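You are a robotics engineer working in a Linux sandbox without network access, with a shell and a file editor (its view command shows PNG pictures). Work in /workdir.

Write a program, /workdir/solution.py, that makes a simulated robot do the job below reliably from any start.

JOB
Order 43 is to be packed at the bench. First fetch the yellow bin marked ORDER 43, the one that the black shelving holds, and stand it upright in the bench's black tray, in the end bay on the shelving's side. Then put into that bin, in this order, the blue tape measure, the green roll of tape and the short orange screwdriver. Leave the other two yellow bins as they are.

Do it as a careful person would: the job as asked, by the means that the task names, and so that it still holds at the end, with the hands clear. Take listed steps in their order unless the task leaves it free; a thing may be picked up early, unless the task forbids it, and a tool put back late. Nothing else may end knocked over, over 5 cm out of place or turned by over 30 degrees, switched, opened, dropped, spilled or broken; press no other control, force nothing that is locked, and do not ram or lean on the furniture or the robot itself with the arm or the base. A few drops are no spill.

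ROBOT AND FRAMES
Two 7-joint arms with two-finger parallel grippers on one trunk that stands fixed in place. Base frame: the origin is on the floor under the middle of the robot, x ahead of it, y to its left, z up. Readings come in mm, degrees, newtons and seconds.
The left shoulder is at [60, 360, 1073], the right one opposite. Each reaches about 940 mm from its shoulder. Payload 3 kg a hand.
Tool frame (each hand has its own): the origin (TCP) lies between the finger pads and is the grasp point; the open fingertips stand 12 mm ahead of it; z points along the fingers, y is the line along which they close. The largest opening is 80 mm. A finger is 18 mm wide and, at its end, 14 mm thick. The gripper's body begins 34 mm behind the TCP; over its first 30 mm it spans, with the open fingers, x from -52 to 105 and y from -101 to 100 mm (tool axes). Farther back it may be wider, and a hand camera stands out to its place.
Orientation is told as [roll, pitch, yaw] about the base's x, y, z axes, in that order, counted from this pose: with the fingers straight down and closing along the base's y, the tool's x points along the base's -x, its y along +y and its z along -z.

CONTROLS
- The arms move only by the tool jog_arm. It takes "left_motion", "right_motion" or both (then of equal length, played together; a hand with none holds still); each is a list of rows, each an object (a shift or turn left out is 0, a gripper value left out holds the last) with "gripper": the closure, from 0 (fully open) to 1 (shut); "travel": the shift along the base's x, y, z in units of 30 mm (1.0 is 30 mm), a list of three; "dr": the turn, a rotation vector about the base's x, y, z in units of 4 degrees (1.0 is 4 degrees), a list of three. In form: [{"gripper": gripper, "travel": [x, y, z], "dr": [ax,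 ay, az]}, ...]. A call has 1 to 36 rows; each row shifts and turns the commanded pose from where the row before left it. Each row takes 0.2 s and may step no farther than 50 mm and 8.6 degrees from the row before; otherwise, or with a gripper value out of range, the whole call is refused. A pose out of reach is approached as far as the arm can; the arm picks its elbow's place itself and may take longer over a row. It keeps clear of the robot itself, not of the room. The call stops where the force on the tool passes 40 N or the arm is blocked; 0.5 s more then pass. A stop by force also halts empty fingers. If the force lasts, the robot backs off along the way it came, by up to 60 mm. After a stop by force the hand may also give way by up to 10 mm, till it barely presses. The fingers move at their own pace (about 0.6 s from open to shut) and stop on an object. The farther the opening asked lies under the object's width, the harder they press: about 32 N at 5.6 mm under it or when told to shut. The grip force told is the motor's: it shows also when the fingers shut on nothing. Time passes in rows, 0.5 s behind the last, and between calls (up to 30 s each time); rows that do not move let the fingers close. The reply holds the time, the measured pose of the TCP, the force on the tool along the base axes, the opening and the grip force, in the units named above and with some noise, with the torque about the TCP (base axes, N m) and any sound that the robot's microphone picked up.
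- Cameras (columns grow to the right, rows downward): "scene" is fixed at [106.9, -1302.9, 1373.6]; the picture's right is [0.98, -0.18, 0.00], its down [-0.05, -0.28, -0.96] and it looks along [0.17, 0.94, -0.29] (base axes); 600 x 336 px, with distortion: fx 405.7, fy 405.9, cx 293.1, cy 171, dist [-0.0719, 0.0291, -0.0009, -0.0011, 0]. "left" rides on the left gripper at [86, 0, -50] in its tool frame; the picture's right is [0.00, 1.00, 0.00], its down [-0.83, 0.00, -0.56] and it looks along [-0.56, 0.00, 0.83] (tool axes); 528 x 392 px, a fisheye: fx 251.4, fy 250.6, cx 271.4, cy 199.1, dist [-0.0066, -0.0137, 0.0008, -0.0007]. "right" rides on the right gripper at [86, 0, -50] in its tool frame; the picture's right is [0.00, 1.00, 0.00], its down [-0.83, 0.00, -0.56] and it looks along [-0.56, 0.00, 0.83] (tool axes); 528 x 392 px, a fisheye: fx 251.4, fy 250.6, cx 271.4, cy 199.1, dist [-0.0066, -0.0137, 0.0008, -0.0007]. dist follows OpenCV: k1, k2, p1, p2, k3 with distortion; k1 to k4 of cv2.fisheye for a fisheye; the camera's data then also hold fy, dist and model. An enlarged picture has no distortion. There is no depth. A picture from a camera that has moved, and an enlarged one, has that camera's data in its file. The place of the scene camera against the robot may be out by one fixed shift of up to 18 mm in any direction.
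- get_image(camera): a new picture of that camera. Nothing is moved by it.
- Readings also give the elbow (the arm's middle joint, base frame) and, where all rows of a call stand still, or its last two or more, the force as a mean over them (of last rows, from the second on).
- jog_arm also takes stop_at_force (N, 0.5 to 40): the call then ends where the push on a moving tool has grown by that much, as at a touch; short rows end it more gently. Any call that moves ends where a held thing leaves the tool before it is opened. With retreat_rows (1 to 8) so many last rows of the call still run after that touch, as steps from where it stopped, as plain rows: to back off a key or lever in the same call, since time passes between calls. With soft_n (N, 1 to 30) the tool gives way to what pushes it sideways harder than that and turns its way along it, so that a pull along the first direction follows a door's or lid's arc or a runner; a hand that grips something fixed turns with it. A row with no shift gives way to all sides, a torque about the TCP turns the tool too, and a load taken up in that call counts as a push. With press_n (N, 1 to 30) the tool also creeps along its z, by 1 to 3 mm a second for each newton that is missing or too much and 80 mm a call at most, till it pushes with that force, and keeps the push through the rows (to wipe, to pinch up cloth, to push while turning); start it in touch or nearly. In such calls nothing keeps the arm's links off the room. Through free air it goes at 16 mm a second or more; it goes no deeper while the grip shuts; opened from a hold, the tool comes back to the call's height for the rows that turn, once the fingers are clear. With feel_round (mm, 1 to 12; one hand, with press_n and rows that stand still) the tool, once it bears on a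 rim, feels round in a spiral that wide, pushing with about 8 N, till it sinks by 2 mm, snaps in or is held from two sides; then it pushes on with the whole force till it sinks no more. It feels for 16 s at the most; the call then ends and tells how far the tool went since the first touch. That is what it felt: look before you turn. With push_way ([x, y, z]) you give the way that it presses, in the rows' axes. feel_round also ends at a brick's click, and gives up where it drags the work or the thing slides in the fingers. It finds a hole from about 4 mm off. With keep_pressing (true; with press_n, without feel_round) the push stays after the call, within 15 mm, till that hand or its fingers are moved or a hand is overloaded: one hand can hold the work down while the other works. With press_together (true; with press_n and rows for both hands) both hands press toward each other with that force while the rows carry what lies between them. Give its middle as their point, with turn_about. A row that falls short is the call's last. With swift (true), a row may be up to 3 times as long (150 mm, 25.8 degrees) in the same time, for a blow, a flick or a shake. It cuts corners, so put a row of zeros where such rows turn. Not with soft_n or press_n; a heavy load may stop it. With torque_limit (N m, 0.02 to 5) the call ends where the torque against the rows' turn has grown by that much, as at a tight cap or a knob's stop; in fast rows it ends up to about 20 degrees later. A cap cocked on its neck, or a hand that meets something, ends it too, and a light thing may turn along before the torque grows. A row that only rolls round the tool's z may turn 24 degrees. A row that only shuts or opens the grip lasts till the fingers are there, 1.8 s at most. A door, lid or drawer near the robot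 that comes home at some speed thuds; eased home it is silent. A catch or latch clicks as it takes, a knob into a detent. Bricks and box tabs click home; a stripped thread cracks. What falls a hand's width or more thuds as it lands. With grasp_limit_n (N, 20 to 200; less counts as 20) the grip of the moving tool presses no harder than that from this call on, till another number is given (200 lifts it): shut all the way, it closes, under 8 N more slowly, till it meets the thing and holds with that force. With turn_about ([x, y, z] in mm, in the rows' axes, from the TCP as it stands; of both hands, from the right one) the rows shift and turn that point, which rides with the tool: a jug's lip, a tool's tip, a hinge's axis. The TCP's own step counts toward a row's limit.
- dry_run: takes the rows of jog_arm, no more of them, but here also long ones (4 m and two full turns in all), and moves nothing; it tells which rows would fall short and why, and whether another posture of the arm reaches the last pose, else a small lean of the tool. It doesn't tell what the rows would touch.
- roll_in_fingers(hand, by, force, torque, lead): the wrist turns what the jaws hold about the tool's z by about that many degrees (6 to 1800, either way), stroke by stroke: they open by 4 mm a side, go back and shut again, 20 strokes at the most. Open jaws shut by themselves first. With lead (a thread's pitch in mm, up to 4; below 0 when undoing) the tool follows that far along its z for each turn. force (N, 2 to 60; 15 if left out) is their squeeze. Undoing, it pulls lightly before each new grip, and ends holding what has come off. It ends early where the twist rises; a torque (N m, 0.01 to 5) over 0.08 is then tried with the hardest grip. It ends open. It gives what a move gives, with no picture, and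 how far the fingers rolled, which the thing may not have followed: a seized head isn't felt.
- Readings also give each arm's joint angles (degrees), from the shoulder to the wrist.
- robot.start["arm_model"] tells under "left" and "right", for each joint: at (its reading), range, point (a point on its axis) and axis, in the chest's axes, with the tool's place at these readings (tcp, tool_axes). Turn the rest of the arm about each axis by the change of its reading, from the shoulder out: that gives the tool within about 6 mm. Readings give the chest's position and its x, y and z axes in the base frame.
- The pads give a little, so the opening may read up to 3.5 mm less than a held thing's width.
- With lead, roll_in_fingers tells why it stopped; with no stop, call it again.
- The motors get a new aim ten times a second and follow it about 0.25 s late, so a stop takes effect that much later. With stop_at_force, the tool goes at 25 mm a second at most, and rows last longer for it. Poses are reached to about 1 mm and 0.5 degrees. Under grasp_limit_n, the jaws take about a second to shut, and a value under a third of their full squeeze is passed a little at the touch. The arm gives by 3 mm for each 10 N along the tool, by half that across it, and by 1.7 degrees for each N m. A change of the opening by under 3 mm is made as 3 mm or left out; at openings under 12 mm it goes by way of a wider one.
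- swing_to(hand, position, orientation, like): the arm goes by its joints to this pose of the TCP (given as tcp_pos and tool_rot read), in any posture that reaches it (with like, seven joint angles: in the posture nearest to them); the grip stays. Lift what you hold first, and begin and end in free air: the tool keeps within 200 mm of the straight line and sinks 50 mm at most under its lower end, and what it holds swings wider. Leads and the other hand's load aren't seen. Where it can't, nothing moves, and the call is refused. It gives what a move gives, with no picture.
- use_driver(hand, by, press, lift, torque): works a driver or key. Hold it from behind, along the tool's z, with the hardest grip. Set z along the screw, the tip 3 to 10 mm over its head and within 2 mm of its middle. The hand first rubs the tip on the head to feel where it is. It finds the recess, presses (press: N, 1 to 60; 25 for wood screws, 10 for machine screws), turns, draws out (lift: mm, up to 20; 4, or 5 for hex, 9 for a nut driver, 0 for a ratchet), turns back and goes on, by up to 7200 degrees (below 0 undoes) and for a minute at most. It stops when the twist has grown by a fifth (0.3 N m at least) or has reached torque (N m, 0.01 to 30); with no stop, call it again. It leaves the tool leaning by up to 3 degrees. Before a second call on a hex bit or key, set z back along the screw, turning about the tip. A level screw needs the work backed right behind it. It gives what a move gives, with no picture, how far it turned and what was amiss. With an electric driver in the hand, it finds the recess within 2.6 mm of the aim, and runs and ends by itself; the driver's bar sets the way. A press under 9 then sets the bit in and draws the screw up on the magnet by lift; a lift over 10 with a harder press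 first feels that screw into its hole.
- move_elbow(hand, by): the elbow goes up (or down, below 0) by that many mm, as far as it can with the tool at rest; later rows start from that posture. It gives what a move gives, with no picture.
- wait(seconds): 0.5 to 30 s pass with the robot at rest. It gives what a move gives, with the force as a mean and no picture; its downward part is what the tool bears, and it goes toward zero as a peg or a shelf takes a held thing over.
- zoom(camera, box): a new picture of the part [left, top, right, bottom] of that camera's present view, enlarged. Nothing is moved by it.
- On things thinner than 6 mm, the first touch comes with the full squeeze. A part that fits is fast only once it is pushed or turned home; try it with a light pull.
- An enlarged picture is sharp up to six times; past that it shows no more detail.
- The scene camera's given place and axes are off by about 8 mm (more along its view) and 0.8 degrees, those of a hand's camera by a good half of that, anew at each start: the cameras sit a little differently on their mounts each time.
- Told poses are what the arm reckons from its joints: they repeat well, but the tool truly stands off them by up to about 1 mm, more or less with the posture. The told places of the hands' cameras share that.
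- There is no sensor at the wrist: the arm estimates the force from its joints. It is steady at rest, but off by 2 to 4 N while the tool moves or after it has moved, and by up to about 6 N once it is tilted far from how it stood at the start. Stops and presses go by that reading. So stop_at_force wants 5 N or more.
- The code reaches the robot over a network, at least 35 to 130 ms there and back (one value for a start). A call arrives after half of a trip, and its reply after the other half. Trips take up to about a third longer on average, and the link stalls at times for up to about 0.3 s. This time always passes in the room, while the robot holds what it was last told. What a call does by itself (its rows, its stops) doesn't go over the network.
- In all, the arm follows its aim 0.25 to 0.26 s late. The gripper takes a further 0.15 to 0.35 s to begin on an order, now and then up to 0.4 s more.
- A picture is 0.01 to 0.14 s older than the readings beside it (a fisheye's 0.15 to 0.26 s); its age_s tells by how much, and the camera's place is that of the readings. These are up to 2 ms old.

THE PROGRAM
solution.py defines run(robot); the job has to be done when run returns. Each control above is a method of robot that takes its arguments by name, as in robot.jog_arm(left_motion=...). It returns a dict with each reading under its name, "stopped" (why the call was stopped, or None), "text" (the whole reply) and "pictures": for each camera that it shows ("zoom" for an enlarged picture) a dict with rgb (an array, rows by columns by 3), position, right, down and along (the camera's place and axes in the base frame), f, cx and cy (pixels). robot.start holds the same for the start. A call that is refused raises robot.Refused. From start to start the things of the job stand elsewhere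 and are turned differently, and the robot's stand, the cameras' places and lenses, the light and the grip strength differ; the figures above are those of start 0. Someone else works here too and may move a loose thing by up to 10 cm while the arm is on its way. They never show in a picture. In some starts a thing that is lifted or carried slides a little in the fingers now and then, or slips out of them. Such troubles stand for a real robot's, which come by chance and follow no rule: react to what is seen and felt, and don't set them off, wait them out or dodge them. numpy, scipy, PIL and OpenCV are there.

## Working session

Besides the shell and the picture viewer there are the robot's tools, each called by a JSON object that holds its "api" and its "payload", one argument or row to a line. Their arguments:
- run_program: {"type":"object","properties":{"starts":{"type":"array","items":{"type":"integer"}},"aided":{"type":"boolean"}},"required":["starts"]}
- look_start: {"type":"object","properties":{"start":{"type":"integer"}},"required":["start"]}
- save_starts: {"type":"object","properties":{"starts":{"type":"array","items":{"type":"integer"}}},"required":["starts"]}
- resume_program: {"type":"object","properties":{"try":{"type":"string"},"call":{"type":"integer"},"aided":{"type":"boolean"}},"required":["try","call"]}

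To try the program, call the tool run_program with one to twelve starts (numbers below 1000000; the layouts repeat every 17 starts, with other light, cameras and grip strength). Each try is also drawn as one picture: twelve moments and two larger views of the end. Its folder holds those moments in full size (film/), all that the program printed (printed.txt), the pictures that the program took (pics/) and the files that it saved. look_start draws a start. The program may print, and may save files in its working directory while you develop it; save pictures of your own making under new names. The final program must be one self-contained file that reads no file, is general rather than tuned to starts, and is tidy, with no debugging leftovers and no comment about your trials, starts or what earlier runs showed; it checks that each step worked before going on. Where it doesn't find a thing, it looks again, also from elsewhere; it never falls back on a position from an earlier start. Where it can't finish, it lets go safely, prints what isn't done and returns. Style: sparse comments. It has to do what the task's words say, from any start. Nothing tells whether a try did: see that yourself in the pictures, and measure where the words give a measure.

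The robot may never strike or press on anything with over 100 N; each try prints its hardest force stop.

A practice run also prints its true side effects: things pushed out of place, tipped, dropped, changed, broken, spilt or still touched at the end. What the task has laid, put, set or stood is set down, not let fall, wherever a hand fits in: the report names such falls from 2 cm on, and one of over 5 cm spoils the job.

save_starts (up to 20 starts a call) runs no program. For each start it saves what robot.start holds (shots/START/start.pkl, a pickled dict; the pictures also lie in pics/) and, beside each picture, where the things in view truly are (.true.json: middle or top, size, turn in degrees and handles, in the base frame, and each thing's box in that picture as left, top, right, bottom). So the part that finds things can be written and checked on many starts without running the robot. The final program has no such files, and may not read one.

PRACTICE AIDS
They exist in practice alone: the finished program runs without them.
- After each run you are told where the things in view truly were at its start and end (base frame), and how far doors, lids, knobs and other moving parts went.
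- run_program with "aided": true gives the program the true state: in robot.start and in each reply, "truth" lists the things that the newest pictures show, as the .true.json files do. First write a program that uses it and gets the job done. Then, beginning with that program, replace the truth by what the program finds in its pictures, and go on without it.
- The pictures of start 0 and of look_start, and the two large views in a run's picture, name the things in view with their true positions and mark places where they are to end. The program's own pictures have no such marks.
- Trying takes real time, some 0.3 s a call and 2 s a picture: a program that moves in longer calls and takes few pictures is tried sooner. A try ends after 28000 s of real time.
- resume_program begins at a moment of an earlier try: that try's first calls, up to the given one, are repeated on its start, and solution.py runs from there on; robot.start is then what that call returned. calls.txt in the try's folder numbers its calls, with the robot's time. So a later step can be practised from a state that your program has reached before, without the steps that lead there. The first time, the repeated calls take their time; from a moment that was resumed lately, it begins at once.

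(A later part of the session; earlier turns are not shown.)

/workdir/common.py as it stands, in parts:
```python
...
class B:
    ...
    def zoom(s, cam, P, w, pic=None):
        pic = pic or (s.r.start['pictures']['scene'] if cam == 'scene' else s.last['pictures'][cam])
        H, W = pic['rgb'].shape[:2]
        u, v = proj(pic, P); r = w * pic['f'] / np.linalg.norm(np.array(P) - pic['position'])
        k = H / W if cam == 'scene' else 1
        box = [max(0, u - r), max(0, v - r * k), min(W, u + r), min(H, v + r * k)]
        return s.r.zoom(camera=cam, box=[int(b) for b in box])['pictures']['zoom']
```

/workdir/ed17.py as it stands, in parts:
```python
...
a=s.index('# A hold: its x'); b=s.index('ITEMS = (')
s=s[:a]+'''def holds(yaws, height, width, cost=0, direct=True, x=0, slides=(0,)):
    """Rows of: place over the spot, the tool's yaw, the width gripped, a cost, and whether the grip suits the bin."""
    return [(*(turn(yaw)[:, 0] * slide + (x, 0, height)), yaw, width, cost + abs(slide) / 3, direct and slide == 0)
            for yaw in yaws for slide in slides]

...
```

View /workdir/pics/a.png

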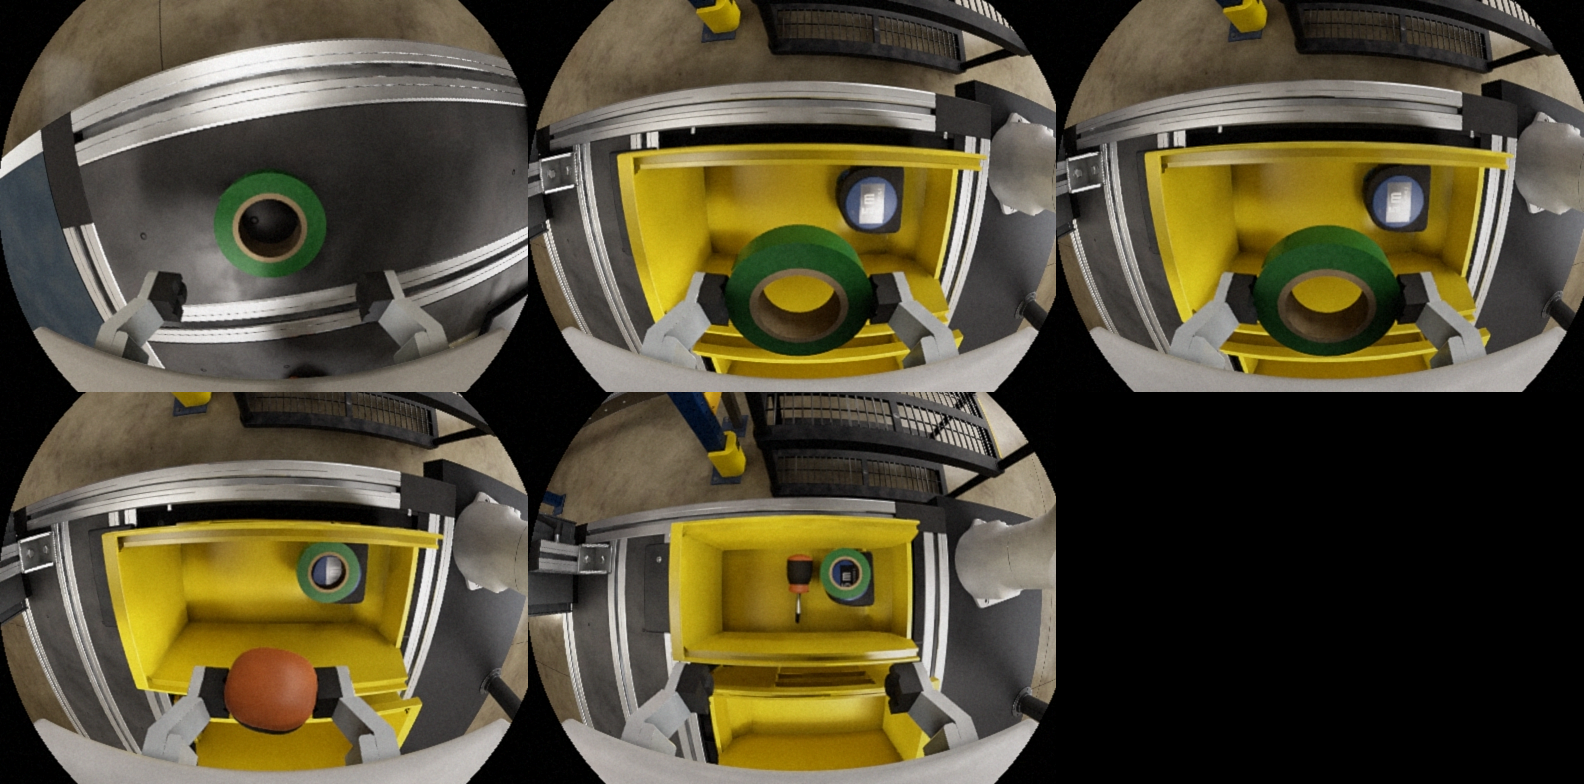

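```bash
cd /workdir; sed -n 115,256p solution.py; sed -n 853,1326p solution.py
```

```text
@dataclass(eq=False)
class Thing:
    name: str
    colour: str
    radius: float
    pieces: list        # convex parts as a camera sees them
    balls: np.ndarray   # its bulk
    rests: list         # per way of lying: its pose over a spot, and its holds
    fair_fit: float = .75       # a worse fit to its picture hints that it lies propped up
    slots: tuple = ()   # to be tried in turn: a place along the bin, and how early it may touch there
    seat: tuple = (0, 0, 0)     # where in the tool a hold comes to lie
    pitches: tuple = ()         # of the tool when it takes the thing for the bin: least, best, most


def piece(corners, coloured=True, anchor=(0, 0, 0)):
    """A convex part; the part with the nearer anchor hides the other."""
    return np.vstack([anchor, corners]), coloured


def block(a, b):
    return grid(*zip(a, b)).T


def prism(outline, y0, y1):
    return np.array([(x, y, z) for x, z in outline for y in (y0, y1)], float)


def lathe(*rings):
    return np.vstack([np.c_[np.full(16, x), circle(radius, 16) * [1, .9]] for x, radius in rings])


def puck(radius, z0, z1):
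    return np.array([(x, y, z) for x, y in circle(radius, 28) for z in (z0, z1)])


def bin_pieces():
    side = [(-118, 0), (94, 0), (125, 25), (134.5, 69), (117.5, 126), (-116, 126)]
    half = [62.5 + z / 31 for _, z in side]
    parts = [[(x, sign * y, z) for (x, z), y in zip(side[:4], half) for sign in (1, -1)],
             [(x, sign * y, z) for (x, z), y in ((side[0], half[0]), (side[5], half[5])) for sign in (1, -1)],
             block((-134.5, -70.5, 116), (-116, 70.5, 126)), block((-118, -66.5, 0), (92, 66.5, 6))]
    for sign in (1, -1):
        parts.append([(x, sign * (y - inset), z) for (x, z), y in zip(side, half) for inset in (0, 3)])
        parts.append(block((-134.5, sign * 60, 116), (117.5, sign * 70.5, 126)))
    return [piece(part) for part in parts]


def tape_measure_pieces():
    disc = circle(26) + [-1.5, 1]
    button = placed(pose((21.4, 0, 27.3), turn(0, 38)), puck(1, -1.2, 1.2) * [9.2, 7.8, 1])
    return [piece(prism([*circle(34) * [1, .94] - .5, (34, -32), (-33, -32)], -15.7, 15.7), False),
            piece(prism(disc, 15.7, 18.3), True, (0, 31, 0)), piece(prism(disc, -15.7, -18.3), True, (0, -31, 0)),
            piece(block((-21, -18.3, -11), (17.5, -18.6, 11)), False, (0, -33, 0)),
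            piece(block((-12, 18.3, -18), (9, 19.7, 25.5)), False, (0, 33, 0)), piece(button, True, (21, 0, 27))]


def screwdriver_pieces():
    cap, neck = (-38, 17.6), (-6.3, 12.8)
    return [piece(lathe((-45.5, 9), (-42.7, 14.4), cap), True, (-68, 0, 0)),
            piece(lathe(cap, (-25, 17.5), neck), False, (-10, 0, 0)),
            piece(lathe(neck, (.6, 13.8), (4.3, 13.2)), True, (-2, 0, 0)),
            piece(lathe((4.3, 3), (47.5, 3)), False, (10, 0, 0))]


def holds(yaws, height, width, cost=0, direct=True, x=0, slides=(0,)):
    """Rows of: place over the spot, the tool's yaw, the width gripped, a cost, and whether the grip suits the bin."""
    return [(*(turn(yaw)[:, 0] * slide + (x, 0, height)), yaw, width, cost + abs(slide) / 3, direct and slide == 0)
            for yaw in yaws for slide in slides]


EDGE_HOLDS = holds((0, 180), 45, 32, slides=(0, -12, 12)) + holds((90, 270), 36, 70, 14, False)
FLAT_HOLDS = holds((0, 180), 26, 67, slides=(0, -14, 14)) + holds((90, 270), 26, 71, 3, slides=(0, -14, 14))
TAPE_MEASURE = Thing(
    'tape measure', 'blue', 52, tape_measure_pieces(),
    np.array([(x, 0, z, 16) for x, z in circle(18, 10)] + [(x, 0, -22, 11) for x in (-24, 0, 24)]),
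    [(pose((0, 0, 33.3)), EDGE_HOLDS), (pose((0, 0, 34), turn(0, 103)), EDGE_HOLDS),
     (pose((0, 0, 16), turn(0, 0, 90)), FLAT_HOLDS), (pose((0, 0, 16), turn(0, 0, -90)), FLAT_HOLDS)],
    slots=((75, 30), (68, 30), (62, 45)), pitches=(5, 15, 25))
ROLL = Thing(
    'roll of tape', 'green', 34, [piece(puck(31, -9.5, 9.5)), piece(puck(18, 9.5, 9.6), False, (0, 0, 1)),
                                  piece(puck(18, -9.5, -9.6), False, (0, 0, -1))],
    np.array([(x, y, 0, 9.5) for x, y in circle(21.5, 16)]),
    [(pose((0, 0, 9.5)), holds(range(0, 360, 10), 9.5, 62)),
     (pose((0, 0, 31), turn(0, 0, 90)), holds((0, 180), 42, 19) + holds((90, 270), 31, 62, 14, False))],
    slots=((-9, 9), (60, 45), (-9, 45), (25, 80)), seat=(-4, 0, 9), pitches=(-15, 10, 35))
SCREWDRIVER = Thing(
    'screwdriver', 'orange', 52, screwdriver_pieces(),
    np.vstack([[(-30, 0, 0, 17), (-22, 0, 0, 17), (-12, 0, 0, 14), (-4, 0, 0, 12)],
               beads((10, 0, -1), (44, 0, -4), 3.5)]),
    [(pose((0, 0, 15.5), turn(0, 5)),
      holds([0], 19, 35, x=-26) + holds([180], 19, 35, 0, False, -26) + holds((0, 180), 19, 32, 4, False, -15)
      + holds((0, 180), 19, 27, 9, False, -2) + holds((90, 270), 33, 50, 30, False, -20))],
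    slots=((-9, 25), (60, 30), (-9, 45), (25, 80)), pitches=(-15, 10, 25))
ITEMS = (TAPE_MEASURE, ROLL, SCREWDRIVER)

# The bin's x points to its low front; its origin lies under its middle.
BIN = Thing('bin', 'yellow', 165, bin_pieces(),
            np.array([(x, y, z, 14) for x, y, z in grid(np.linspace(-104, 120, 5), (-57, 57), (14, 64, 113)).T]),
            [(pose(), [])], fair_fit=.93)
BIN_CORNERS = block((-134.5, -71, 0), (134.5, 71, 127))
BIN_OUTSIDE = [((-134.5, -71, 0), (100, 71, 127)), ((100, -67, 20), (134, 67, 70)),
               ((100, -71, 70), (126, -62, 127)), ((100, 62, 70), (126, 71, 127))]
BIN_WALLS = [((-134, -71, 0), (-118, 71, 127)), ((128, -71, 0), (134, 71, 70)), ((108, -71, 0), (134, 71, 20))] + [
    ((-134, sign * inner, 0), (front, sign * 71, top))
    for sign in (1, -1) for inner, front, top in ((59, 134, 60), (61, 130, 120), (68, 122, 127))]
BIN_FLOOR, BIN_TOP = 4., 127.
BIN_GRIPS = tool_pose([(-121, 0, 101), (0, 65, 101)], [90, 0], 0, -2)   # under the lip, at the back and at a side

# The fixed furniture, from the floor under the middle of the end bay.
TOPS = [((-230, -135, 700), (520, 1100, TRAY)), ((167, -135, 700), (520, 1100, DECK)),
        ((-230, 430, 700), (520, 1100, DECK)), ((-230, -135, 700), (520, -85, DECK)),
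        ((-230, -135, 700), (-166, 1100, DECK)), ((168, -66, 700), (243, 70, 836)),
        ((-755, -900, 940), (125, -430, SHELF))]
DIVIDERS = [((-166, y - 4, 700), (167, y + 4, 829)) for y in (83, 255)]
FITTINGS = [((395, -130, DECK), (490, 45, 1185)), ((350, -115, DECK), (400, -35, 1000)),
            ((310, -85, DECK), (360, -35, 880)), ((-160, 690, DECK), (250, 1100, 930)),
            ((-755, -900, 1391), (125, -430, 1450)),
            ((80, -475, 0), (125, -430, 1450)), ((-755, -475, 0), (-710, -430, 1450))]


# ---------------------------------------------------------------- the arms

# link, then a ball about the right shoulder with all joints at zero; the left arm is its mirror image
LINK_BALLS = np.array([
    (0, 0, -60, 0, 60), (0, 0, 0, -120, 62), (0, 0, 0, -180, 62),
    (1, 0, 65, 0, 60), (1, 0, 25, 70, 58), (1, 0, 0, 120, 58), (1, 0, 0, 170, 58),
    (2, 0, 0, 216, 58), (2, 25, 25, 265, 55), (2, 82, 60, 316, 54), (2, 82, 20, 316, 54),
    (3, 82, -20, 316, 54), (3, 82, -60, 316, 54), (3, 30, -25, 365, 55), (3, 0, 0, 411, 57),
    (4, 0, 0, 460, 56), (4, 0, 10, 495, 48), (4, 0, 52, 530, 40), (4, 0, 80, 570, 32), (4, 0, 88, 610, 32),
    (4, 0, 92, 650, 34), (4, 0, 82, 700, 48), (4, 0, 35, 700, 50),
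    (5, 0, -9, 700, 50), (5, -45, 0, 690, 48), (5, -88, 0, 655, 46), (5, -88, 0, 705, 46), (5, -88, 0, 740, 46)])
PALM_BALLS = np.vstack(
    [beads((0, -84, -54), (0, 84, -54), 18), beads((0, -78, -86), (0, 78, -86), 23),
     beads((0, 0, -140), (0, 0, -170), 45, 30), beads((34, 0, -118), (-34, 0, -118), 10, 68),
     beads((30, 0, -95), (78, 0, -75), 6), beads((-45, 0, -51), (-45, 0, -74), 8), [(93, 0, -60, 16)],
     [(x, y, z, 5) for x, z in ((95, -49), (82, -58), (104, -62), (91, -71)) for y in (-8, 8)]]
    + [beads((x, -96, -40), (x, 96, -40), 6, 24) for x in (-11, 11)])
NO_BALLS = np.zeros((0, 4))
SWING_BEND = 44.    # a straighter elbow leaves a swing's end too near to the edge of reach


                if onward and onward.cost < 7 + tried / 5 and onward.hover[3] > SWING_BEND + 8:
                    return goals[k], hover, spots[k]
                tried += 1
        finally:
            self.lying[item] = spot, rest
        raise Trouble(f'no place to hand the {item.name} over')

    def gate(self, above, tool_balls):
        """A low posture behind the tray with the hand turned as over the bin, and the pose to rise to from there."""
        arm = self.rig.arms['right']
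        rise = shifted(above, (self.bay_point(220, 60, 0) - above[:3, 3]) * [1, 1, 0])
        x, y, under = grid((225, 250, 275), (60, 90, 120), (0, 35, 70, 100))
        gates = shifted(above, placed(self.bay, np.c_[x, y, above[2, 3] - under]) - above[:3, 3])
        over_tray = arm.follow(self.posture('right', above[None], tool_balls, least=10)[None], rise[None])[0][:, -1]
        way, good = arm.follow(over_tray.repeat(len(gates), 0), gates)
        room = np.min(self.room('right', way, tool_balls), (0, 2))
        cost = np.maximum(35 - room, 0) / 4 + arm.strain(way[:, -1]) - under / 15
        cost[~good | (room < 10) | (way[:, -1, 3] < SWING_BEND)] = np.inf
        if np.isinf(cost.min()):
            raise NoWay('no free way to the bin')
        return way[cost.argmin(), -1], rise

    def drop(self, item, pick, slot, berth=0.):
        """The tool's poses over the bin and lowest in it, and how far above the lowest the item should touch."""
        T = self.pose_of(BIN)
        side = np.sign(T[1, 1])
        along, pitch, aside, height = grid([slot, slot - 13], np.arange(0, 31, 2.5), range(-4, 37, 2), range(32, 80, 2))
        goals = T @ tool_pose(np.c_[along, -side * aside, height], 90 * side, pitch)
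        walls = boxes_at(T, BIN_WALLS)
        load = balls_at(goals @ pick.held, item.balls)
        hand = balls_at(shifted(goals, 4 * UP), hand_balls(min(pick.width + LOOSE, 80)))
        gap = (load[..., 2] - load[..., 3]).min(-1) - T[2, 3] - BIN_FLOOR
        hand_room, load_room = box_gaps(hand, walls).min(-1), box_gaps(load, walls).min(-1) + 2
        room = np.minimum(hand_room, load_room - berth)
        lean = np.degrees(np.arccos(np.abs((goals @ pick.held)[:, 2, :3]).max(-1).clip(0, 1)))
        cost = np.abs(gap + 6) / 2 + np.maximum(9 - room, 0) ** 2 / 8 + 1e3 * (np.minimum(hand_room, load_room) < 4)
        cost += lean / (2 if item is TAPE_MEASURE else 4) + (slot - along) / 8
        best = cost.argmin()
        if cost[best] >= 1e3:
            raise Trouble(f'the {item.name} does not fit into the bin as it is held')
        inward = side * T[:3, 1] * min(aside[best], 16)
        return shifted(goals[best], inward + (BIN_TOP + 35 - gap[best]) * UP), goals[best], -gap[best]


# ---------------------------------------------------------------- the job

PAIR_YS = -83.5, 83.5
PAIR = Thing('pair of bins', 'yellow', 215, [(points + [0, y, 0], True) for y in PAIR_YS for points, _ in BIN.pieces],
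             NO_BALLS, [(pose(), [])])
PAIR_TO_BAY = np.array([13.5, -255.5, -TRAY])
BIN_OFF_SHELF = pose((-100, -190, SHELF + 20), turn(207))
BIN_IN_BAY = pose((0, 0, TRAY), turn(180))
BIN_DRAWN_IN = shifted(BIN_IN_BAY, (-48, 0, 0))


class Job:
    def __init__(self, robot):
        self.rig = Rig(robot)
        self.cell = Cell(self.rig)
        self.calibrated = set()
        self.done = set()
        self.floor_hidden = 0.

    # ---- moving

    def travel(self, hand, goal, load=NO_BALLS, skip=None):
        """Goes to a posture through free air; False if it was stopped."""
        balls = np.vstack([hand_balls(self.rig.opening(hand)), load])
        return all(self.rig.swing(hand, q) for q in self.cell.way(hand, goal, balls, skip))

    def go(self, hand, goal):
        if not (self.travel(hand, goal) or self.travel(hand, goal)):
            raise Trouble(f'the {hand} arm was stopped on its way')

    def parked(self, hand):
        return tool_pose((330, 1.25 * self.rig.arms[hand].shoulder[1], 1300))

    def park(self, hand):
        goal = self.parked(hand)
        if distance(self.rig.tool(hand), goal) > 30:
            self.go(hand, self.cell.posture(hand, goal[None], hand_balls(80)))

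    def look(self, hand, point, yaws, pitches, distances):
        self.go(hand, self.cell.outlook(hand, np.asarray(point, float), yaws, pitches, distances))
        return self.rig.shot(hand)

    def looks(self, hand, outlooks, pitches, distances):
        """Yields each point that the camera can be aimed at, with its picture."""
        for point, yaws in outlooks:
            try:
                yield point, self.look(hand, point, yaws, pitches, distances)
            except NoWay:
                continue

    def lower(self, hand, goal, touch_height):
        """Goes down to a touch or the goal, slowly near the height expected; how far above that height it ended."""
        near = shifted(goal, (max(touch_height, 0) + 20) * UP)
        if self.rig.tool(hand)[2, 3] < near[2, 3] or self.rig.jog(hand, near, 5, touch=9):
            self.rig.jog(hand, goal, 1.5, touch=6)
        return (self.rig.tool(hand) - goal)[2, 3] - max(touch_height, 0)

    def let_go(self, hand, opening=80):
        self.rig.grip(hand, opening)
        self.rig.jog(hand, backed(self.rig.tool(hand), HOVER), 12)
        if opening < 80:
            self.rig.grip(hand, 80)

    def withdraw(self):
        """Sets down whatever a hand still holds, and takes both hands clear."""
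        rig = self.rig
        for hand in OTHER:
            try:
                if rig.opening(hand) > 1 and rig.state[f'{hand}_grasp_force'] > 5:
                    if rig.jog(hand, shifted(rig.tool(hand), (DECK - rig.tool(hand)[2, 3]) * UP), 4, touch=7):
                        raise Trouble('there is nothing under it to set its load on')
                    self.let_go(hand, min(rig.opening(hand) + 40, 80))
                elif rig.opening(hand) < 75:
                    rig.grip(hand, 80)
                self.park(hand)
            except (Trouble, rig.robot.Refused) as trouble:
                print(f'The {hand} hand could not be taken clear: {trouble}.')

    # ---- finding

    def survey(self):
        """Finds the two standing bins and from them the end bay, and calibrates the right camera on them."""
        rig, cell = self.rig, self.cell
        for hand in OTHER:
            level = self.parked(hand)
            level[2, 3] = max(level[2, 3], rig.tool(hand)[2, 3] + 20)
            rig.jog(hand, level, 35)
        outlooks = [(np.array([x, y, 900]), (0, -20)) for x, y in ((430, -50), (600, -150), (450, 150), (350, -250))]
        for point, shot in self.looks('right', outlooks, (10, 20), (520,)):
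            spot, _, fit = locate(PAIR, shot, point, TRAY, 220, (-8, 0, 8))
            if fit > .75:
                break
        else:
            raise Trouble('the tray was not found')
        cell.other_bins = [spot @ pose((0, y, 0)) for y in PAIR_YS]
        cell.bay = pose(spot[:3, 3] + PAIR_TO_BAY)
        self.calibrate('right', [shot], (-80, 90, 170))
< truncated lines 284-292 >
...unt, bins, fit = calibrate(shots, bins, bool(self.calibrated))
        if fit < .8:
            raise Trouble(f'the {hand} camera could not be calibrated')
        self.rig.mounts[hand], cell.other_bins = mount, bins[:2]
        self.calibrated.add(hand)

    def spot_bin(self, shot, place, floor, spread, yaws=range(0, 360, 15)):
        beside = [(T, BIN.pieces) for T in self.cell.other_bins]
        spot, _, fit = locate(BIN, shot, place, floor, spread, yaws, beside)
        if fit > .7:
            self.cell.lying[BIN] = spot, 0
        return fit > .7

    def check_bin(self, shot):
        """Looks for the bin about where it was last."""
        spot = self.cell.pose_of(BIN)
        floor = SHELF if self.cell.bin_on_shelf() else self.cell.floor_under(spot[:3, 3])
        return self.spot_bin(shot, spot[:3, 3], floor, 110, heading(spot) + np.arange(-30, 31, 10))

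    def find_bin(self):
        shelf = [(self.cell.bay_point(x, -520, SHELF + 70), (-90, -70, -110)) for x in (-310, -60, -500)]
        tray = [(self.cell.bay_point(0, 0, TRAY + 70), yaws) for yaws in ((70, 50), (0, -20))]
        deck = [(self.cell.bay_point(250, 50, DECK + 70), (10, 40))]
        outlooks = shelf + tray + deck if self.cell.bin_on_shelf() else tray + deck + shelf
        for point, shot in self.looks('right', outlooks, (0, -12, 12), (370, 430)):
            if self.spot_bin(shot, point, point[2] - 70, 170):
                return
        raise Trouble('the bin was not found')

    def spot_item(self, item, shot, near=None, least=.4):
        """Looks for the item at the patches of its colour and notes it; the fit, or 0 if that is under the least."""
        cell = self.cell
        places = shot.patches(item.colour, cell.bay, np.arange(-160, 540, 3), np.arange(-115, 680, 3), DECK + 25)
        if near is not None:
            places = [place for place in places if np.linalg.norm((place - near)[:2]) < 150]
        found = [locate(item, shot, place, cell.floor_under(place), 30) for place in places[:4]]
        found = [result for result in found if cell.on_bench(result[0])]
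        spot, rest, fit = max(found, key=lambda result: result[2], default=(pose(), 0, 0))
        if fit < least:
            return 0
        cell.lying[item] = spot, rest
        return fit

    def find_item(self, item):
        """Looks over the deck from several sides, noting all the items that are still to be packed."""
        self.park('left')
        outlooks = [(self.cell.bay_point(x, y, DECK + 20), yaws) for x, y, yaws in (
            (330, 250, (10, 30)), (330, 380, (60, 90)), (300, 100, (-60, -40)), (200, 150, (170, 150)),
            (100, 250, (90, 60)))]
        best = {other: .35 for other in ITEMS if other not in self.done}
        for _, shot in self.looks('right', outlooks, (0, 12, -12), (340, 400)):
            best = {other: max(fit, self.spot_item(other, shot, least=fit)) for other, fit in best.items()}
            if best[item] > .55:
                break
        return item in self.cell.lying

    def seen_in_bin(self, item):
        """Counts the item as packed if the bin shows its colour, or a part of its floor is newly hidden."""
        middle = self.cell.pose_of(BIN)[:3, 3] + 20 * UP
        floor = grid(np.arange(-100, 110, 4), np.arange(-48, 49, 4), [12]).T
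        for _, shot in self.looks('right', [(middle, yaws) for yaws in ((90, 70), (0, -20))], (34, 26), (330, 380)):
            self.check_bin(shot)
            T = self.cell.pose_of(BIN)
            coloured = shot.patches(item.colour, T, np.arange(-112, 120, 2), np.arange(-56, 57, 2), 30)
            hidden = 1 - shot.sample(shot.mask('yellow'), placed(T, floor)[None]).mean()
            if coloured or hidden > self.floor_hidden + .05:
                self.floor_hidden = hidden
                self.done.add(item)
                return True
        return False

    # ---- the bin

    def take_bin(self):
        """Grips a wall of the bin and lifts it; the bin's pose in the fingers, or None if that failed."""
        rig, cell = self.rig, self.cell
        wall, lean = grid((0, 1), np.array([6, 10, 14, 18, 24]) - (0 if cell.bin_on_shelf() else 6))
        grips = BIN_GRIPS[wall.astype(int)]
        for _ in range(6):
            grasps = cell.pose_of(BIN) @ grips @ pose(axes=turn(0, 0, lean))
            index, hover, _ = cell.approaches('right', grasps, lean / 2 + 25 * wall, hand_balls(48), BIN)
            if index is None:
                raise Trouble('the bin stands where the hand cannot take it')
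            grasp = grasps[index]
            if distance(rig.tool('right'), backed(grasp, 50)) < 6:
                break
            if distance(rig.tool('right'), backed(grasp, HOVER)) < 15:
                rig.jog('right', backed(grasp, 50))
            else:
                self.go('right', hover)
            if not self.check_bin(rig.shot('right')):
                return None
        else:
            return None
        rig.grip('right', 48)
        if rig.jog('right', grasp, 4, touch=9):
            rig.grip('right', 0)
            if self.holds_bin() and rig.opening('right') < 12:
                rig.jog('right', shifted(grasp, self.bin_lift() * UP), 6)
                if self.holds_bin():
                    return np.linalg.inv(grips[index])
        self.let_go('right', 48)
        return None

    def bin_lift(self):
        """A bin with things in it is slid, not lifted."""
        return 3 if self.done - {BIN} else 38

    def holds_bin(self):
        return self.rig.opening('right') > 1.2

    def set_bin(self, held, place):
        rig, cell = self.rig, self.cell
        load, goal = balls_at(held, BIN.balls), cell.bay @ place @ np.linalg.inv(held)
        stations = [cell.bay @ BIN_OFF_SHELF @ np.linalg.inv(held)] if cell.bin_on_shelf() else []
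        if distance(rig.tool('right'), goal) > 150:
            stations.append(shifted(goal, 65 * UP))
        for station in stations:
            q = cell.posture('right', station[None], np.vstack([hand_balls(0), load]), skip=BIN, least=15)
            if not any(not self.holds_bin() or self.travel('right', q, load, BIN) for _ in range(2)):
                raise Trouble('the arm was stopped with the bin')
        cell.lying[BIN] = cell.bay @ place, 0
        if self.holds_bin():
            rig.jog('right', shifted(goal, self.bin_lift() * UP), 8)
            if self.lower('right', shifted(goal, -10 * UP), 10) > 12:     # it hangs askew and has to settle
                rig.jog('right', shifted(goal, 3 * UP), 3, touch=20)
        self.let_go('right', 48)

    def move_bin(self, place):
        self.park('left')
        held = self.take_bin()
        if held is not None:
            self.set_bin(held, place)
        self.find_bin()

    def stand_bin(self):
        """Takes the bin from where it was last seen until it is seen in its bay, unless an item lies in the way."""
        for _ in range(6):
            if self.cell.in_bay(BIN):
                self.done.add(BIN)
                return
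            self.done.discard(BIN)
            if any(self.cell.in_bay(item) for item in ITEMS if item in self.cell.lying):
                return
            self.move_bin(BIN_IN_BAY)
        raise Trouble('the bin could not be stood in its bay')

    def make_room(self, item):
        """Draws the bin away from an item that lies right behind it; False if that is no help."""
        cell = self.cell
        behind = distance(cell.pose_of(item), cell.bay @ pose((140, 0, TRAY))) < 130
        if not behind or distance(cell.pose_of(BIN), cell.bay @ BIN_DRAWN_IN) < 8:
            return False
        self.done.discard(BIN)
        self.move_bin(BIN_DRAWN_IN)
        del cell.lying[item]
        return True

    # ---- the items

    def reach_for(self, item, looking):
        """Brings a hand just before the item, if looking with a picture at each halt; the pick, or None."""
        rig, cell = self.rig, self.cell
        seen_by = None
        for _ in range(9):
            pick = cell.best_pick(item, seen_by)
            hand, near = pick.hand, backed(pick.grasp, 50)
            at_hand = hand == seen_by and np.abs(rig.joints(hand) - pick.hover).max() < 25
            if at_hand and distance(rig.tool(hand), near) < 15:
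                rig.jog(hand, near)
                return pick
            if at_hand and distance(rig.tool(hand), backed(pick.grasp, HOVER)) < 35:
                rig.jog(hand, near, 12)
            else:
                if seen_by:
                    rig.jog(seen_by, shifted(rig.tool(seen_by), 30 * UP))
                self.park(OTHER[hand])
                if hand not in self.calibrated:
                    self.calibrate(hand, [], (-90, 0, 90))
                self.go(hand, pick.hover)
            if looking and not self.spot_item(item, rig.shot(hand), cell.pose_of(item)[:3, 3]):
                break
            seen_by = hand
        del cell.lying[item]
        return None

    def grasp(self, item, pick):
        """Goes in and grips, noting in the pick how the item is held; False if it is not."""
        rig, hand = self.rig, pick.hand
        if rig.jog(hand, pick.grasp, 3, touch=8) or distance(rig.tool(hand), pick.grasp) < 7:
            rig.grip(hand, 0)
            excess = rig.opening(hand) - pick.width
            if -8 < excess < (6 if pick.direct else 20):
                if excess > 3:      # it has not turned square to the fingers
                    pick.held = np.linalg.inv(pick.grasp) @ self.cell.pose_of(item)
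                pick.width = rig.opening(hand)
                return True
        self.let_go(hand)
        del self.cell.lying[item]
        return False

    def empty(self, pick):
        return self.rig.opening(pick.hand) < .45 * pick.width or 'left the tool' in (self.rig.state['stopped'] or '')

    def slipped(self, pick):
        """Whether the fingers have lost their item; if so they are opened."""
        lost = self.empty(pick)
        if lost:
            self.rig.grip(pick.hand, 80)
        return lost

    def lift(self, item, pick):
        del self.cell.lying[item]
        self.rig.jog(pick.hand, shifted(backed(pick.grasp, 15), 25 * UP), 6)
        if self.slipped(pick):
            self.rig.jog(pick.hand, backed(pick.grasp, HOVER), 12)
            return False
        return True

    def carry(self, item, pick, goal):
        """Takes the held item to a posture; False if it slipped out."""
        for _ in range(3):
            arrived = self.travel(pick.hand, goal, balls_at(pick.held, item.balls))
            if self.slipped(pick):
                return False
            if arrived:
                return True
        raise Trouble(f'the arm was stopped with the {item.name}')

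    def hand_over(self, item, pick):
        """Moves the gripped item to where the right hand can take it for the bin."""
        rig, cell, hand = self.rig, self.cell, pick.hand
        goal, hover, spot = cell.handover(item, pick)
        rest = cell.lying[item][1]
        if self.lift(item, pick) and self.carry(item, pick, hover):
            if rig.jog(hand, shifted(goal, 35 * UP), 12):
                self.lower(hand, shifted(goal, -4 * UP), 4)
            if not self.slipped(pick):
                cell.lying[item] = spot, rest
            self.let_go(hand)
        if item in cell.lying:
            self.stand_bin()

    def set_in(self, item, pick):
        """From over the bin, sets the item down on the first place that is free, and comes out again."""
        rig, cell = self.rig, self.cell
        berth = 0
        for slot, early in item.slots:
            self.check_bin(rig.shot('right', balls_at(pick.held, item.balls)))
            above, goal, touch = cell.drop(item, pick, slot, berth)
            if rig.jog('right', above) and rig.jog('right', shifted(goal, 45 * UP), 5, touch=9):
                self.lower('right', goal, touch)
            else:
                berth += 7      # so high up it has met a wall
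            down = distance(rig.tool('right'), goal) < max(touch, 0) + early or self.empty(pick)
            if down:
                rig.grip('right', min(rig.opening('right') + LOOSE, 80))
            rig.jog('right', shifted(rig.tool('right'), 45 * UP), 8)
            rig.jog('right', above, 12)
            if down or self.empty(pick):
                rig.grip('right', 80)
                return
        raise Trouble(f'the {item.name} met something on its way into the bin')

    def put_in(self, item, pick):
        """Takes the gripped item into the bin, low over the deck and past the other bins."""
        above = self.cell.drop(item, pick, item.slots[0][0])[0]
        if not self.lift(item, pick):
            return
        gate, rise = self.cell.gate(above, np.vstack([hand_balls(pick.width), balls_at(pick.held, item.balls)]))
        if not self.carry(item, pick, gate):
            return
        self.rig.jog('right', [rise, above], 30)
        if not self.slipped(pick):
            self.set_in(item, pick)
        self.seen_in_bin(item)

    def pack(self, item):
        missed_at = None
        for _ in range(10):
            if item in self.cell.lying or self.find_item(item):
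                # If it still lies where it was just missed, it shows too little from above: go by the side view.
                seen_at = self.cell.pose_of(item)
                looking = missed_at is None or distance(seen_at, missed_at) > 15
                try:
                    pick = self.reach_for(item, looking)
                except NoWay:
                    if self.make_room(item):
                        continue
                    raise
                gripped = pick is not None and self.grasp(item, pick)
                missed_at = seen_at if looking and not gripped else None
                if gripped:
                    (self.put_in if pick.direct else self.hand_over)(item, pick)
            elif not self.seen_in_bin(item):
                raise Trouble(f'the {item.name} was not found')
            if item in self.done:
                return
        raise Trouble(f'the {item.name} could not be put into the bin')

    def work(self):
        """Does whatever is still to be done, with a fresh look at everything loose."""
        if 'right' not in self.calibrated:
            self.survey()
        self.find_bin()
        self.stand_bin()
        self.cell.lying = {BIN: self.cell.lying[BIN]}
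        for item in ITEMS:
            if item not in self.done:
                self.pack(item)
                self.stand_bin()


def run(robot):
    job = Job(robot)
    for _ in range(3):
        try:
            job.work()
            break
        except Exception as trouble:
            print(f'{type(trouble).__name__}: {trouble}.')
        finally:
            job.withdraw()
    undone = [thing.name for thing in (BIN, *ITEMS) if thing not in job.done]
    print(f'Not in place: {", ".join(undone)}.' if undone else 'Order 43 is packed.')
```

```bash
cd /workdir; cat > solution.py <<'E'
def run(robot):
    s = robot.start
    for k in ('right_tcp_pos', 'right_tool_rot', 'right_wrist_force', 'right_moment', 'right_grip_width', 'stopped'):
        print(k, s[k])
    robot.get_image(camera='right')
    robot.zoom(camera='scene', box=[230, 150, 340, 240])
E
cat resume_tail.py | head -40; cat ev.sh
```

```text
_init = Rig.__init__
def _resumed(self, robot):
    robot.start = pickle.load(open('/workdir/shots/START/start.pkl', 'rb'))
    _init(self, robot)
    self.state = robot.wait(seconds=.5)
Rig.__init__ = _resumed
def _survey(self):
    cell = self.cell; cell.bay = pose((433, -306, 0)); cell.other_bins = [pose((419, -134, TRAY), turn(1)), pose((420, 33, TRAY))]
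    cell.lying[BIN] = pose((432, -305, TRAY), turn(180)), 0; self.done.add(BIN); self.calibrate('right', [], (-80, 90, 170))
Job.survey = _survey
#!/bin/bash
for d in "$@"; do echo "== $d"; grep -hE 'LOST|lost|failed|>>|REFUSED|missing \([a-z]|err \[ *-?[0-9]{2}|err \[.* -?[0-9]{2}\.[0-9]*\]|handover' $d/dbg.txt | grep -v TOUCH | sed 's/; the commanded.*//' | cut -c1-150; done
```

{"api": "resume_program", "payload": {
  "try": "057_start5123",
  "call": 156,
  "aided": true
}}

```text
start 5123: the program ran to its end; ended at 279 s after 2 calls; force stops 0; side effects: insulating tape is still touched; stubby screwdriver is still touched; picture: runs/058_start5123/film.png
truly, at the start (base frame, mm): parts bin middle [120.0, -833.0, 1061.0], turned -179.0 degrees; right tray bay top [433.0, -306.0, 814.0], turned -90.0 degrees; tape measure middle [650.0, -190.0, 859.0], turned -160.0 degrees; insulating tape middle [832.0, -19.0, 835.0], turned 136.0 degrees; stubby screwdriver middle [647.0, -47.0, 842.0], turned -127.0 degrees
truly, at the end (base frame, mm): parts bin middle [434.0, -303.0, 877.0], turned 90.0 degrees; right tray bay top [433.0, -306.0, 814.0], turned -90.0 degrees; tape measure middle [373.0, -317.0, 834.0], turned -88.0 degrees; yellow bin top [447.0, -302.0, 818.0], turned 90.0 degrees; insulating tape middle [387.0, -323.0, 862.0], turned 49.0 degrees; stubby screwdriver middle [446.0, -301.0, 868.0], turned 87.0 degrees; parts bin middle [419.0, -134.0, 877.0], turned -89.0 degrees; parts bin middle [420.0, 33.0, 877.0], turned -90.0 degrees; clamp lever middle [830.0, -408.0, 930.0], turned to 0.0 degrees (shut 0.0, open 75.0); tablet holder middle [874.0, -349.0, 912.0], slid to -0.0 (shut 0.0, open 60.0); tare key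 middle [273.0, 550.0, 869.0], slid to -0.0 (shut 0.0, open 2.0)
truly, parts that move: tare key slides from 0 (shut) to 2 (open) mm: -0 at the start, -0 to -0 on the way, -0 at the end; clamp lever turns from 0 (shut) to 75 (open) degrees: 0 at the start, 0 to 0 on the way, 0 at the end; tablet holder slides from 0 (shut) to 60 (open) mm: -0 at the start, -0 to -0 on the way, -0 at the end
right_tcp_pos [445.5, -326.3, 882.8]
right_tool_rot [0.0, 15.0, 90.4]
right_wrist_force [1.6, -2.2, 2.1]
right_moment [0.26, 0.2, 0.1]
right_grip_width 35.1
stopped None
```

```bash
cd /workdir; cp final_v2.py solution.py; ls runs/058_start5123/pics; python3 - <<'E'
from PIL import Image
import glob
fs=sorted(glob.glob('runs/058_start5123/pics/*.png'))[-2:]
ims=[Image.open(f) for f in fs]
o=Image.new('RGB',(sum(i.width for i in ims),max(i.height for i in ims)))
x=0
for i in ims: o.paste(i,(x,0)); x+=i.width
o.save('pics/a.png'); print(fs,o.size)
E
```

```text
191_right.json
191_right.png
192_zoom.json
192_zoom.png
['runs/058_start5123/pics/191_right.png', 'runs/058_start5123/pics/192_zoom.png'] (1128, 392)
```

View /workdir/pics/a.png

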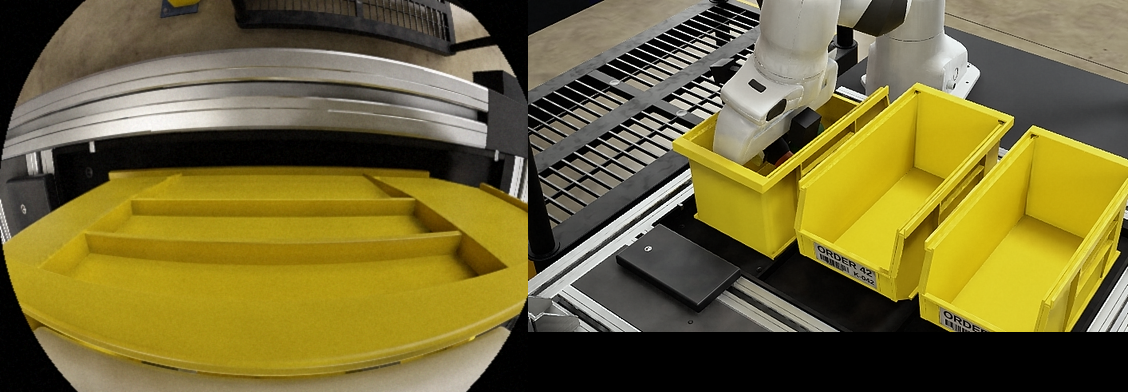

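```bash
cd /workdir; cat scatter_tail.py; echo ------; cat src/z_dbg.py; echo -----; sed -n 1,14p solution.py; sed -n 583,662p solution.py; sed -n 793,852p solution.py
```

```text
def scatter(job, rng):
    rig, cell = job.rig, job.cell
    for item in ITEMS:
        try:
            if not (item in cell.lying or job.find_item(item)): continue
            pick = job.reach_for(item, True)
            if not (pick and job.grasp(item, pick) and job.lift(item, pick)): continue
            balls = np.vstack([hand_balls(80), balls_at(pick.held, item.balls)])
            for _ in range(30):
                place = cell.bay_point(rng.uniform(200, 340), rng.uniform(70, 300), rng.uniform(900, 960))
                goal = tool_pose(place, rng.uniform(-180, 180), rng.uniform(-35, 70), rng.uniform(-50, 50))
                try:
                    q = cell.posture(pick.hand, goal[None], balls, least=12); cell.way(pick.hand, q, balls); break
                except Trouble: continue
            if job.carry(item, pick, q): rig.grip(pick.hand, 80)
            rig.jog(pick.hand, shifted(rig.tool(pick.hand), 70 * UP))
            dbg('SCATTERED', item.name, goal[:3, 3])
        except Trouble as e: dbg('scatter trouble', e)
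    job.withdraw()
_work = Job.work
def _scattered(self):
    if 'right' not in self.calibrated:
        self.survey(); self.find_bin(); self.stand_bin()
        scatter(self, np.random.default_rng(int(self.rig.robot.start['pictures']['right']['rgb'].sum())))
        dbg('PACKING')
    _work(self)
Job.work = _scattered
------


import pickle, time
np.set_printoptions(precision=1, suppress=True, linewidth=220)
DBG = {'log': []}
TRUE_NAMES = {'bin': 'parts bin', 'tape measure': 'tape measure', 'roll of tape': 'insulating tape', 'screwdriver': 'stubby screwdriver'}
def dbg_fmt(a):
    if isinstance(a, (float, np.floating)): return f'{a:.2f}'
    if isinstance(a, (list, tuple)): return '(' + ' '.join(dbg_fmt(b) for b in a) + ')'
    return str(a)
def dbg(*a): print(f"[{DBG['job'].rig.state['time']:.0f}s c{DBG['n']}]", *[dbg_fmt(b) for b in a], file=DBG['f'], flush=True)
def dbg_angles(T): return Rotation.from_matrix(T[:3, :3] @ DOWN).as_euler('yxz', degrees=True)[[2, 0, 1]]
def dbg_start(job):
    DBG.update(job=job, n=0, truth={}, log=[], t0=time.process_time(), f=open('dbg.txt', 'w'))
    robot = job.rig.robot
    class Spy:
        Refused = robot.Refused; start = robot.start
        def __getattr__(self, name):
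            def call(**kw):
                DBG['n'] += 1
                try: r = getattr(robot, name)(**kw)
                except robot.Refused as e:
                    dbg('REFUSED', name, str(e)[:200]); raise
                extra = [l for l in r['text'].split('\n') if not l.startswith(('time', 'left_', 'right_', 'chest', 'picture', 'truth', 'left joints allow', 'right joints allow', 'stops so far', 'hardest press')) and l.strip()]
                if name not in ('zoom', 'get_image', 'wait') and (r['stopped'] or extra): dbg('>>', name, ' | '.join(extra).replace('the commanded pose now lies on the row'+chr(39)+'s line, as far along as the tool got','').replace('the force on the tool changed by as much as was asked','TOUCH')[:130] if extra else r['stopped'])
                DBG['last'] = r.get('truth')
                for t in r.get('truth') or []:
                    if t['name'] in TRUE_NAMES.values() and not (t['name'] == 'parts bin' and abs(t['yaw'] + 90) < 5 and t['centre'][1] > -150):
                        DBG['truth'][t['name']] = (DBG['n'], t)
                return r
            return call
    job.rig.robot = Spy()
def dbg_true(name):
    n, t = DBG['truth'].get(TRUE_NAMES[name], (None, None))
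    return t if n == DBG['n'] else None
def dbg_shot(tag, shot, job, extra=None):
    pic = dict(shot.picture); pic['rgb'] = cv2.imencode('.png', np.uint8(np.round(pic['rgb'])))[1]
    hand = min(OTHER, key=lambda h: distance(job.rig.tool(h), shot.tool))
    DBG['log'].append(dict(tag=tag, n=DBG['n'], pic=pic, tool=shot.tool, in_front=shot.in_front, mount=shot.mount, truth=DBG.get('last'), hand=hand,
                           bay=job.cell.bay, bins=job.cell.other_bins, extra=extra, opening=job.rig.opening(hand), lying={k.name: v for k, v in job.cell.lying.items()}))
    name = 'bin' if tag.startswith('bin_') else tag.partition(' ')[2]
    t = dbg_true(name) if name in TRUE_NAMES and not tag.startswith('seen') else None
    if t: dbg(' ', tag, 'true', t['centre'], t['yaw'], 'tilt', t.get('tilt'), 'foot', t['foot_top_z'][0], 'in tool', placed(np.linalg.inv(shot.tool), [t['centre']])[0], 'w', job.rig.opening(hand))
def dbg_seen(thing, shot, spot, rest, fit, job):
    dbg_shot('seen ' + thing.name, shot, job, (spot, rest, fit))
    t = dbg_true(thing.name)
    err = '' if not t else f"err {spot[:2, 3] - t['centre'][:2]} {wrapped(heading(spot) - t['yaw'] - 90 * (thing is BIN)) * (thing is not ROLL):.1f} tilt {t.get('tilt')}"
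    dbg('seen', thing.name, spot[:3, 3], f'{heading(spot):.1f}', 'rest', rest, 'fit', fit, err)
def dbg_end():
    dbg('cpu', time.process_time() - DBG['t0'])
    pickle.dump(DBG['log'], open('log.pkl', 'wb'))

def dbg_extra(job):
    if not EXTRA and job.cell.bay[0, 3] < 460: return
    global BIN_IN_BAY
    keep = BIN_IN_BAY
    BIN_IN_BAY = pose((-28, 10, TRAY), turn(181)); dbg('EXTRA displace')
    if job.take_bin(): job.set_bin()
    BIN_IN_BAY = keep; job.find_bin(); dbg('EXTRA in bay', job.bin_in_bay()); job.stand_bin()
EXTRA = False
-----
"""Packs order 43: fetches its bin from the shelving into the tray and fills it. Units: mm and degrees."""
import itertools
from dataclasses import dataclass

import cv2
import numpy as np
from scipy.spatial.transform import Rotation

DECK, TRAY, SHELF = 826., 814., 998.
DOWN = np.diag([-1., 1., -1.])
UP = np.array([0., 0., 1.])
OTHER = {'left': 'right', 'right': 'left'}




# ---------------------------------------------------------------- the robot

class Rig:
    """The robot's controls, in poses."""

    def __init__(self, robot):
        self.robot, self.state = robot, robot.start
        self.arms = {hand: Arm(robot.start, hand) for hand in OTHER}
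        self.cameras = {hand: np.linalg.inv(self.tool(hand)) @ camera_frame(robot.start['pictures'][hand])
                        for hand in OTHER}
        self.gains = {hand: white_balance(robot.start['pictures'][hand]['rgb']) for hand in OTHER}
        self.mounts = {hand: np.zeros(6) for hand in OTHER}

    def joints(self, hand):
        return np.array(self.state[f'{hand}_joint angles'])

    def tool(self, hand):
        axes = Rotation.from_euler('xyz', self.state[f'{hand}_tool_rot'], degrees=True).as_matrix()
        return pose(self.state[f'{hand}_tcp_pos'], axes @ DOWN)

    def opening(self, hand):
        return self.state[f'{hand}_grip_width']

    def play(self, hand, rows, **options):
        for first in range(0, len(rows), 36):
            self.state = self.robot.jog_arm(**{f'{hand}_motion': rows[first:first + 36]}, **options)
            if self.state['stopped']:
                return False
        return True

    def jog(self, hand, goals, step=20., touch=None):
        """Goes straight to the goal, or to several in turn; False if it was stopped on the way."""
        stations, rows = [self.tool(hand), *np.reshape(goals, (-1, 4, 4))], []
        for now, goal in zip(stations, stations[1:]):
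            shift, swing = (goal - now)[:3, 3], rotation_between(now, goal)
            count = int(np.ceil(max(np.linalg.norm(shift) / step, np.linalg.norm(swing) / 4, 1)))
            rows += [{'travel': (shift / count / 30).tolist(), 'dr': (swing / count / 4).tolist()}] * count
        return self.play(hand, rows, **({'stop_at_force': touch} if touch else {}))

    def swing(self, hand, q, halvings=2):
        """Goes by the joints to the posture; False if it was stopped or ended elsewhere."""
        goal = self.arms[hand].pose(q)
        angles = Rotation.from_matrix(goal[:3, :3] @ DOWN).as_euler('xyz', degrees=True)
        try:
            self.state = self.robot.swing_to(hand=hand, position=goal[:3, 3].tolist(),
                                             orientation=angles.tolist(), like=q.tolist())
        except self.robot.Refused:
            if halvings:
                return self.swing(hand, (self.joints(hand) + q) / 2, halvings - 1) and self.swing(hand, q, halvings - 1)
            self.jog(hand, goal)
        return not self.state['stopped'] and distance(self.tool(hand), goal) < 20

    def grip(self, hand, opening):
        self.play(hand, [{'gripper': float(np.clip(1 - opening / 80, 0, 1))}] * 3)

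    def shot(self, hand, load=NO_BALLS):
        self.state = self.robot.wait(seconds=.5)
        picture = self.robot.get_image(camera=hand)['pictures'][hand]
        picture = dict(picture, rgb=np.minimum(picture['rgb'] * self.gains[hand], 255))
        return Shot(picture, self.tool(hand), self.opening(hand), self.mounts[hand], load)


# ---------------------------------------------------------------- the workplace and the ways through it

HOVER = 90.     # how far before a grasp the hand stops to look
LOOSE = 12.     # how far the fingers open to let go inside the bin
BAY_LIMITS = 155, 82, TRAY + BIN_TOP + 10


@dataclass
class Pick:
    hand: str
    hover: np.ndarray   # the posture from which the fingers go in
    grasp: np.ndarray   # the tool's pose
    held: np.ndarray    # the thing's pose in the shut fingers
    width: float
    direct: bool        # whether the thing can go into the bin in this grip
    cost: float
            if cost.min() < best[2]:
                best = index[cost.argmin()], way[cost.argmin(), -1], cost.min()
        return best

    def pick(self, hand, item, direct):
        """The best way for this hand to take the item: fit for the bin if direct, else any."""
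        spot, rest = self.lying[item]
        T, table = self.pose_of(item), np.array(item.rests[rest][1], float)
        table = table[table[:, -1] > 0] if direct else table
        least, best, most = item.pitches
        skews = [0] if direct or len(table) > 12 else np.arange(-50, 51, 10)
        pitches = np.arange(least, most + 1, 5) if direct else np.arange(-30, 51, 10)
        which, skew, pitch, roll = grid(range(len(table)), skews, pitches, [0] if direct else range(-16, 17, 8))
        x, y, height, yaw, width, cost, _ = table[which.astype(int)].T
        places = np.c_[x, y, height + np.abs(roll) / 2]
        seat = pose(np.negative(item.seat))
        grasps = spot @ tool_pose(places, yaw + skew, pitch, roll) @ seat
        slack = ball_gaps(balls_at(grasps, hand_balls(80)), balls_at(T, item.balls)).min(-1)
        around, below = self.gaps(balls_at(grasps, hand_balls(80)), item)
        cost = cost + (skew / 12) ** 2 + np.abs(roll) / 2 + ((pitch - best) / 18) ** 2 + np.maximum(8 - slack, 0)
        usable = np.flatnonzero((slack > 2.5) & (around > 4) & (below > 2))
        index, hover, total = self.approaches(hand, grasps[usable], cost[usable], hand_balls(80), item)
        if index is None:
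            return None
        k = usable[index]
        square = spot @ tool_pose(places[k], yaw[k], pitch[k], roll[k]) @ seat
        return Pick(hand, hover, grasps[k], np.linalg.inv(square) @ T, width[k], direct, total)

    def best_pick(self, item, hand_there=None):
        """A grip that suits the bin if one is easy; the left hand goes on with an item once it has come for it."""
        begun = hand_there == 'left' and self.pick('left', item, False)
        if begun:
            return begun
        direct = self.pick('right', item, True)
        if direct and direct.cost < 14:
            return direct
        picks = [pick for pick in (self.pick(hand, item, False) for hand in OTHER) if pick]
        if direct and not any(pick.cost < direct.cost - 6 for pick in picks):
            return direct
        if not picks:
            raise NoWay(f'the {item.name} lies where no hand can take it')
        return min(picks, key=lambda pick: pick.cost)

    def handover(self, item, pick):
        """Where on the deck to set the held item so that the right hand can take it for the bin."""
        spot, rest = self.lying[item]
        grasp = self.pose_of(item) @ np.linalg.inv(pick.held)
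        x, y, spin = grid((270, 310, 350), np.arange(150, 400, 40), np.arange(-180, 180, 30))
        spots = pose(placed(self.bay, np.c_[x, y, np.full(len(x), DECK)]), turn(spin + heading(spot)))
        goals = spots @ np.linalg.inv(spot) @ grasp
        around = self.gaps(balls_at(goals, np.vstack([hand_balls(80), balls_at(pick.held, item.balls)])), item)[0]
        cost = np.abs(spin) / 60 + distance(spots, spot) / 150 + np.maximum(45 - around, 0) / 4
        tried = 0
        try:
            for k in np.argsort(cost):
                index, hover, total = self.approaches(pick.hand, goals[[k]], cost[[k]], hand_balls(80), item)
                if index is None or total > cost[k] + 6 + tried / 10:
                    continue
                self.lying[item] = spots[k], rest
                onward = self.pick('right', item, True)
```

```bash
cd /workdir; ls runs | awk -F_ '{print $1}' | uniq -c | tail -22; ls runs/056_start331; grep -h "TOUCH\|drop\|slot" runs/056_start331/dbg.txt | cut -c1-200 | head -30
```

```text
      1 035
      1 036
      1 037
      1 038
     12 039
      1 040
      1 041
      1 043
      1 044
      1 045
     12 046
      8 047
     12 048
      1 050
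     12 051
     12 052
     10 053
      1 054
      1 055
     10 056
     12 057
      1 058
calls.txt
dbg.txt
film
film.png
log.pkl
pics
printed.txt
solution.py
[65s c41] >> jog_arm stopped in row 17 (right hand): TOUCH; 
[120s c70] drop [[75. 20. 42.]] [90.6 15.   0. ] 6.82
[129s c74] >> jog_arm stopped in row 16 (right hand): TOUCH; 
[209s c122] drop [[-9. 26. 38.]] [90.5 20.   0. ] -7.33
[278s c162] >> jog_arm stopped in row 17 (left hand): TOUCH; 
[369s c218] drop [[-9. 34. 34.]] [90.4 25.   0. ] 2.42
[379s c222] >> jog_arm stopped in row 10 (right hand): TOUCH; 
```

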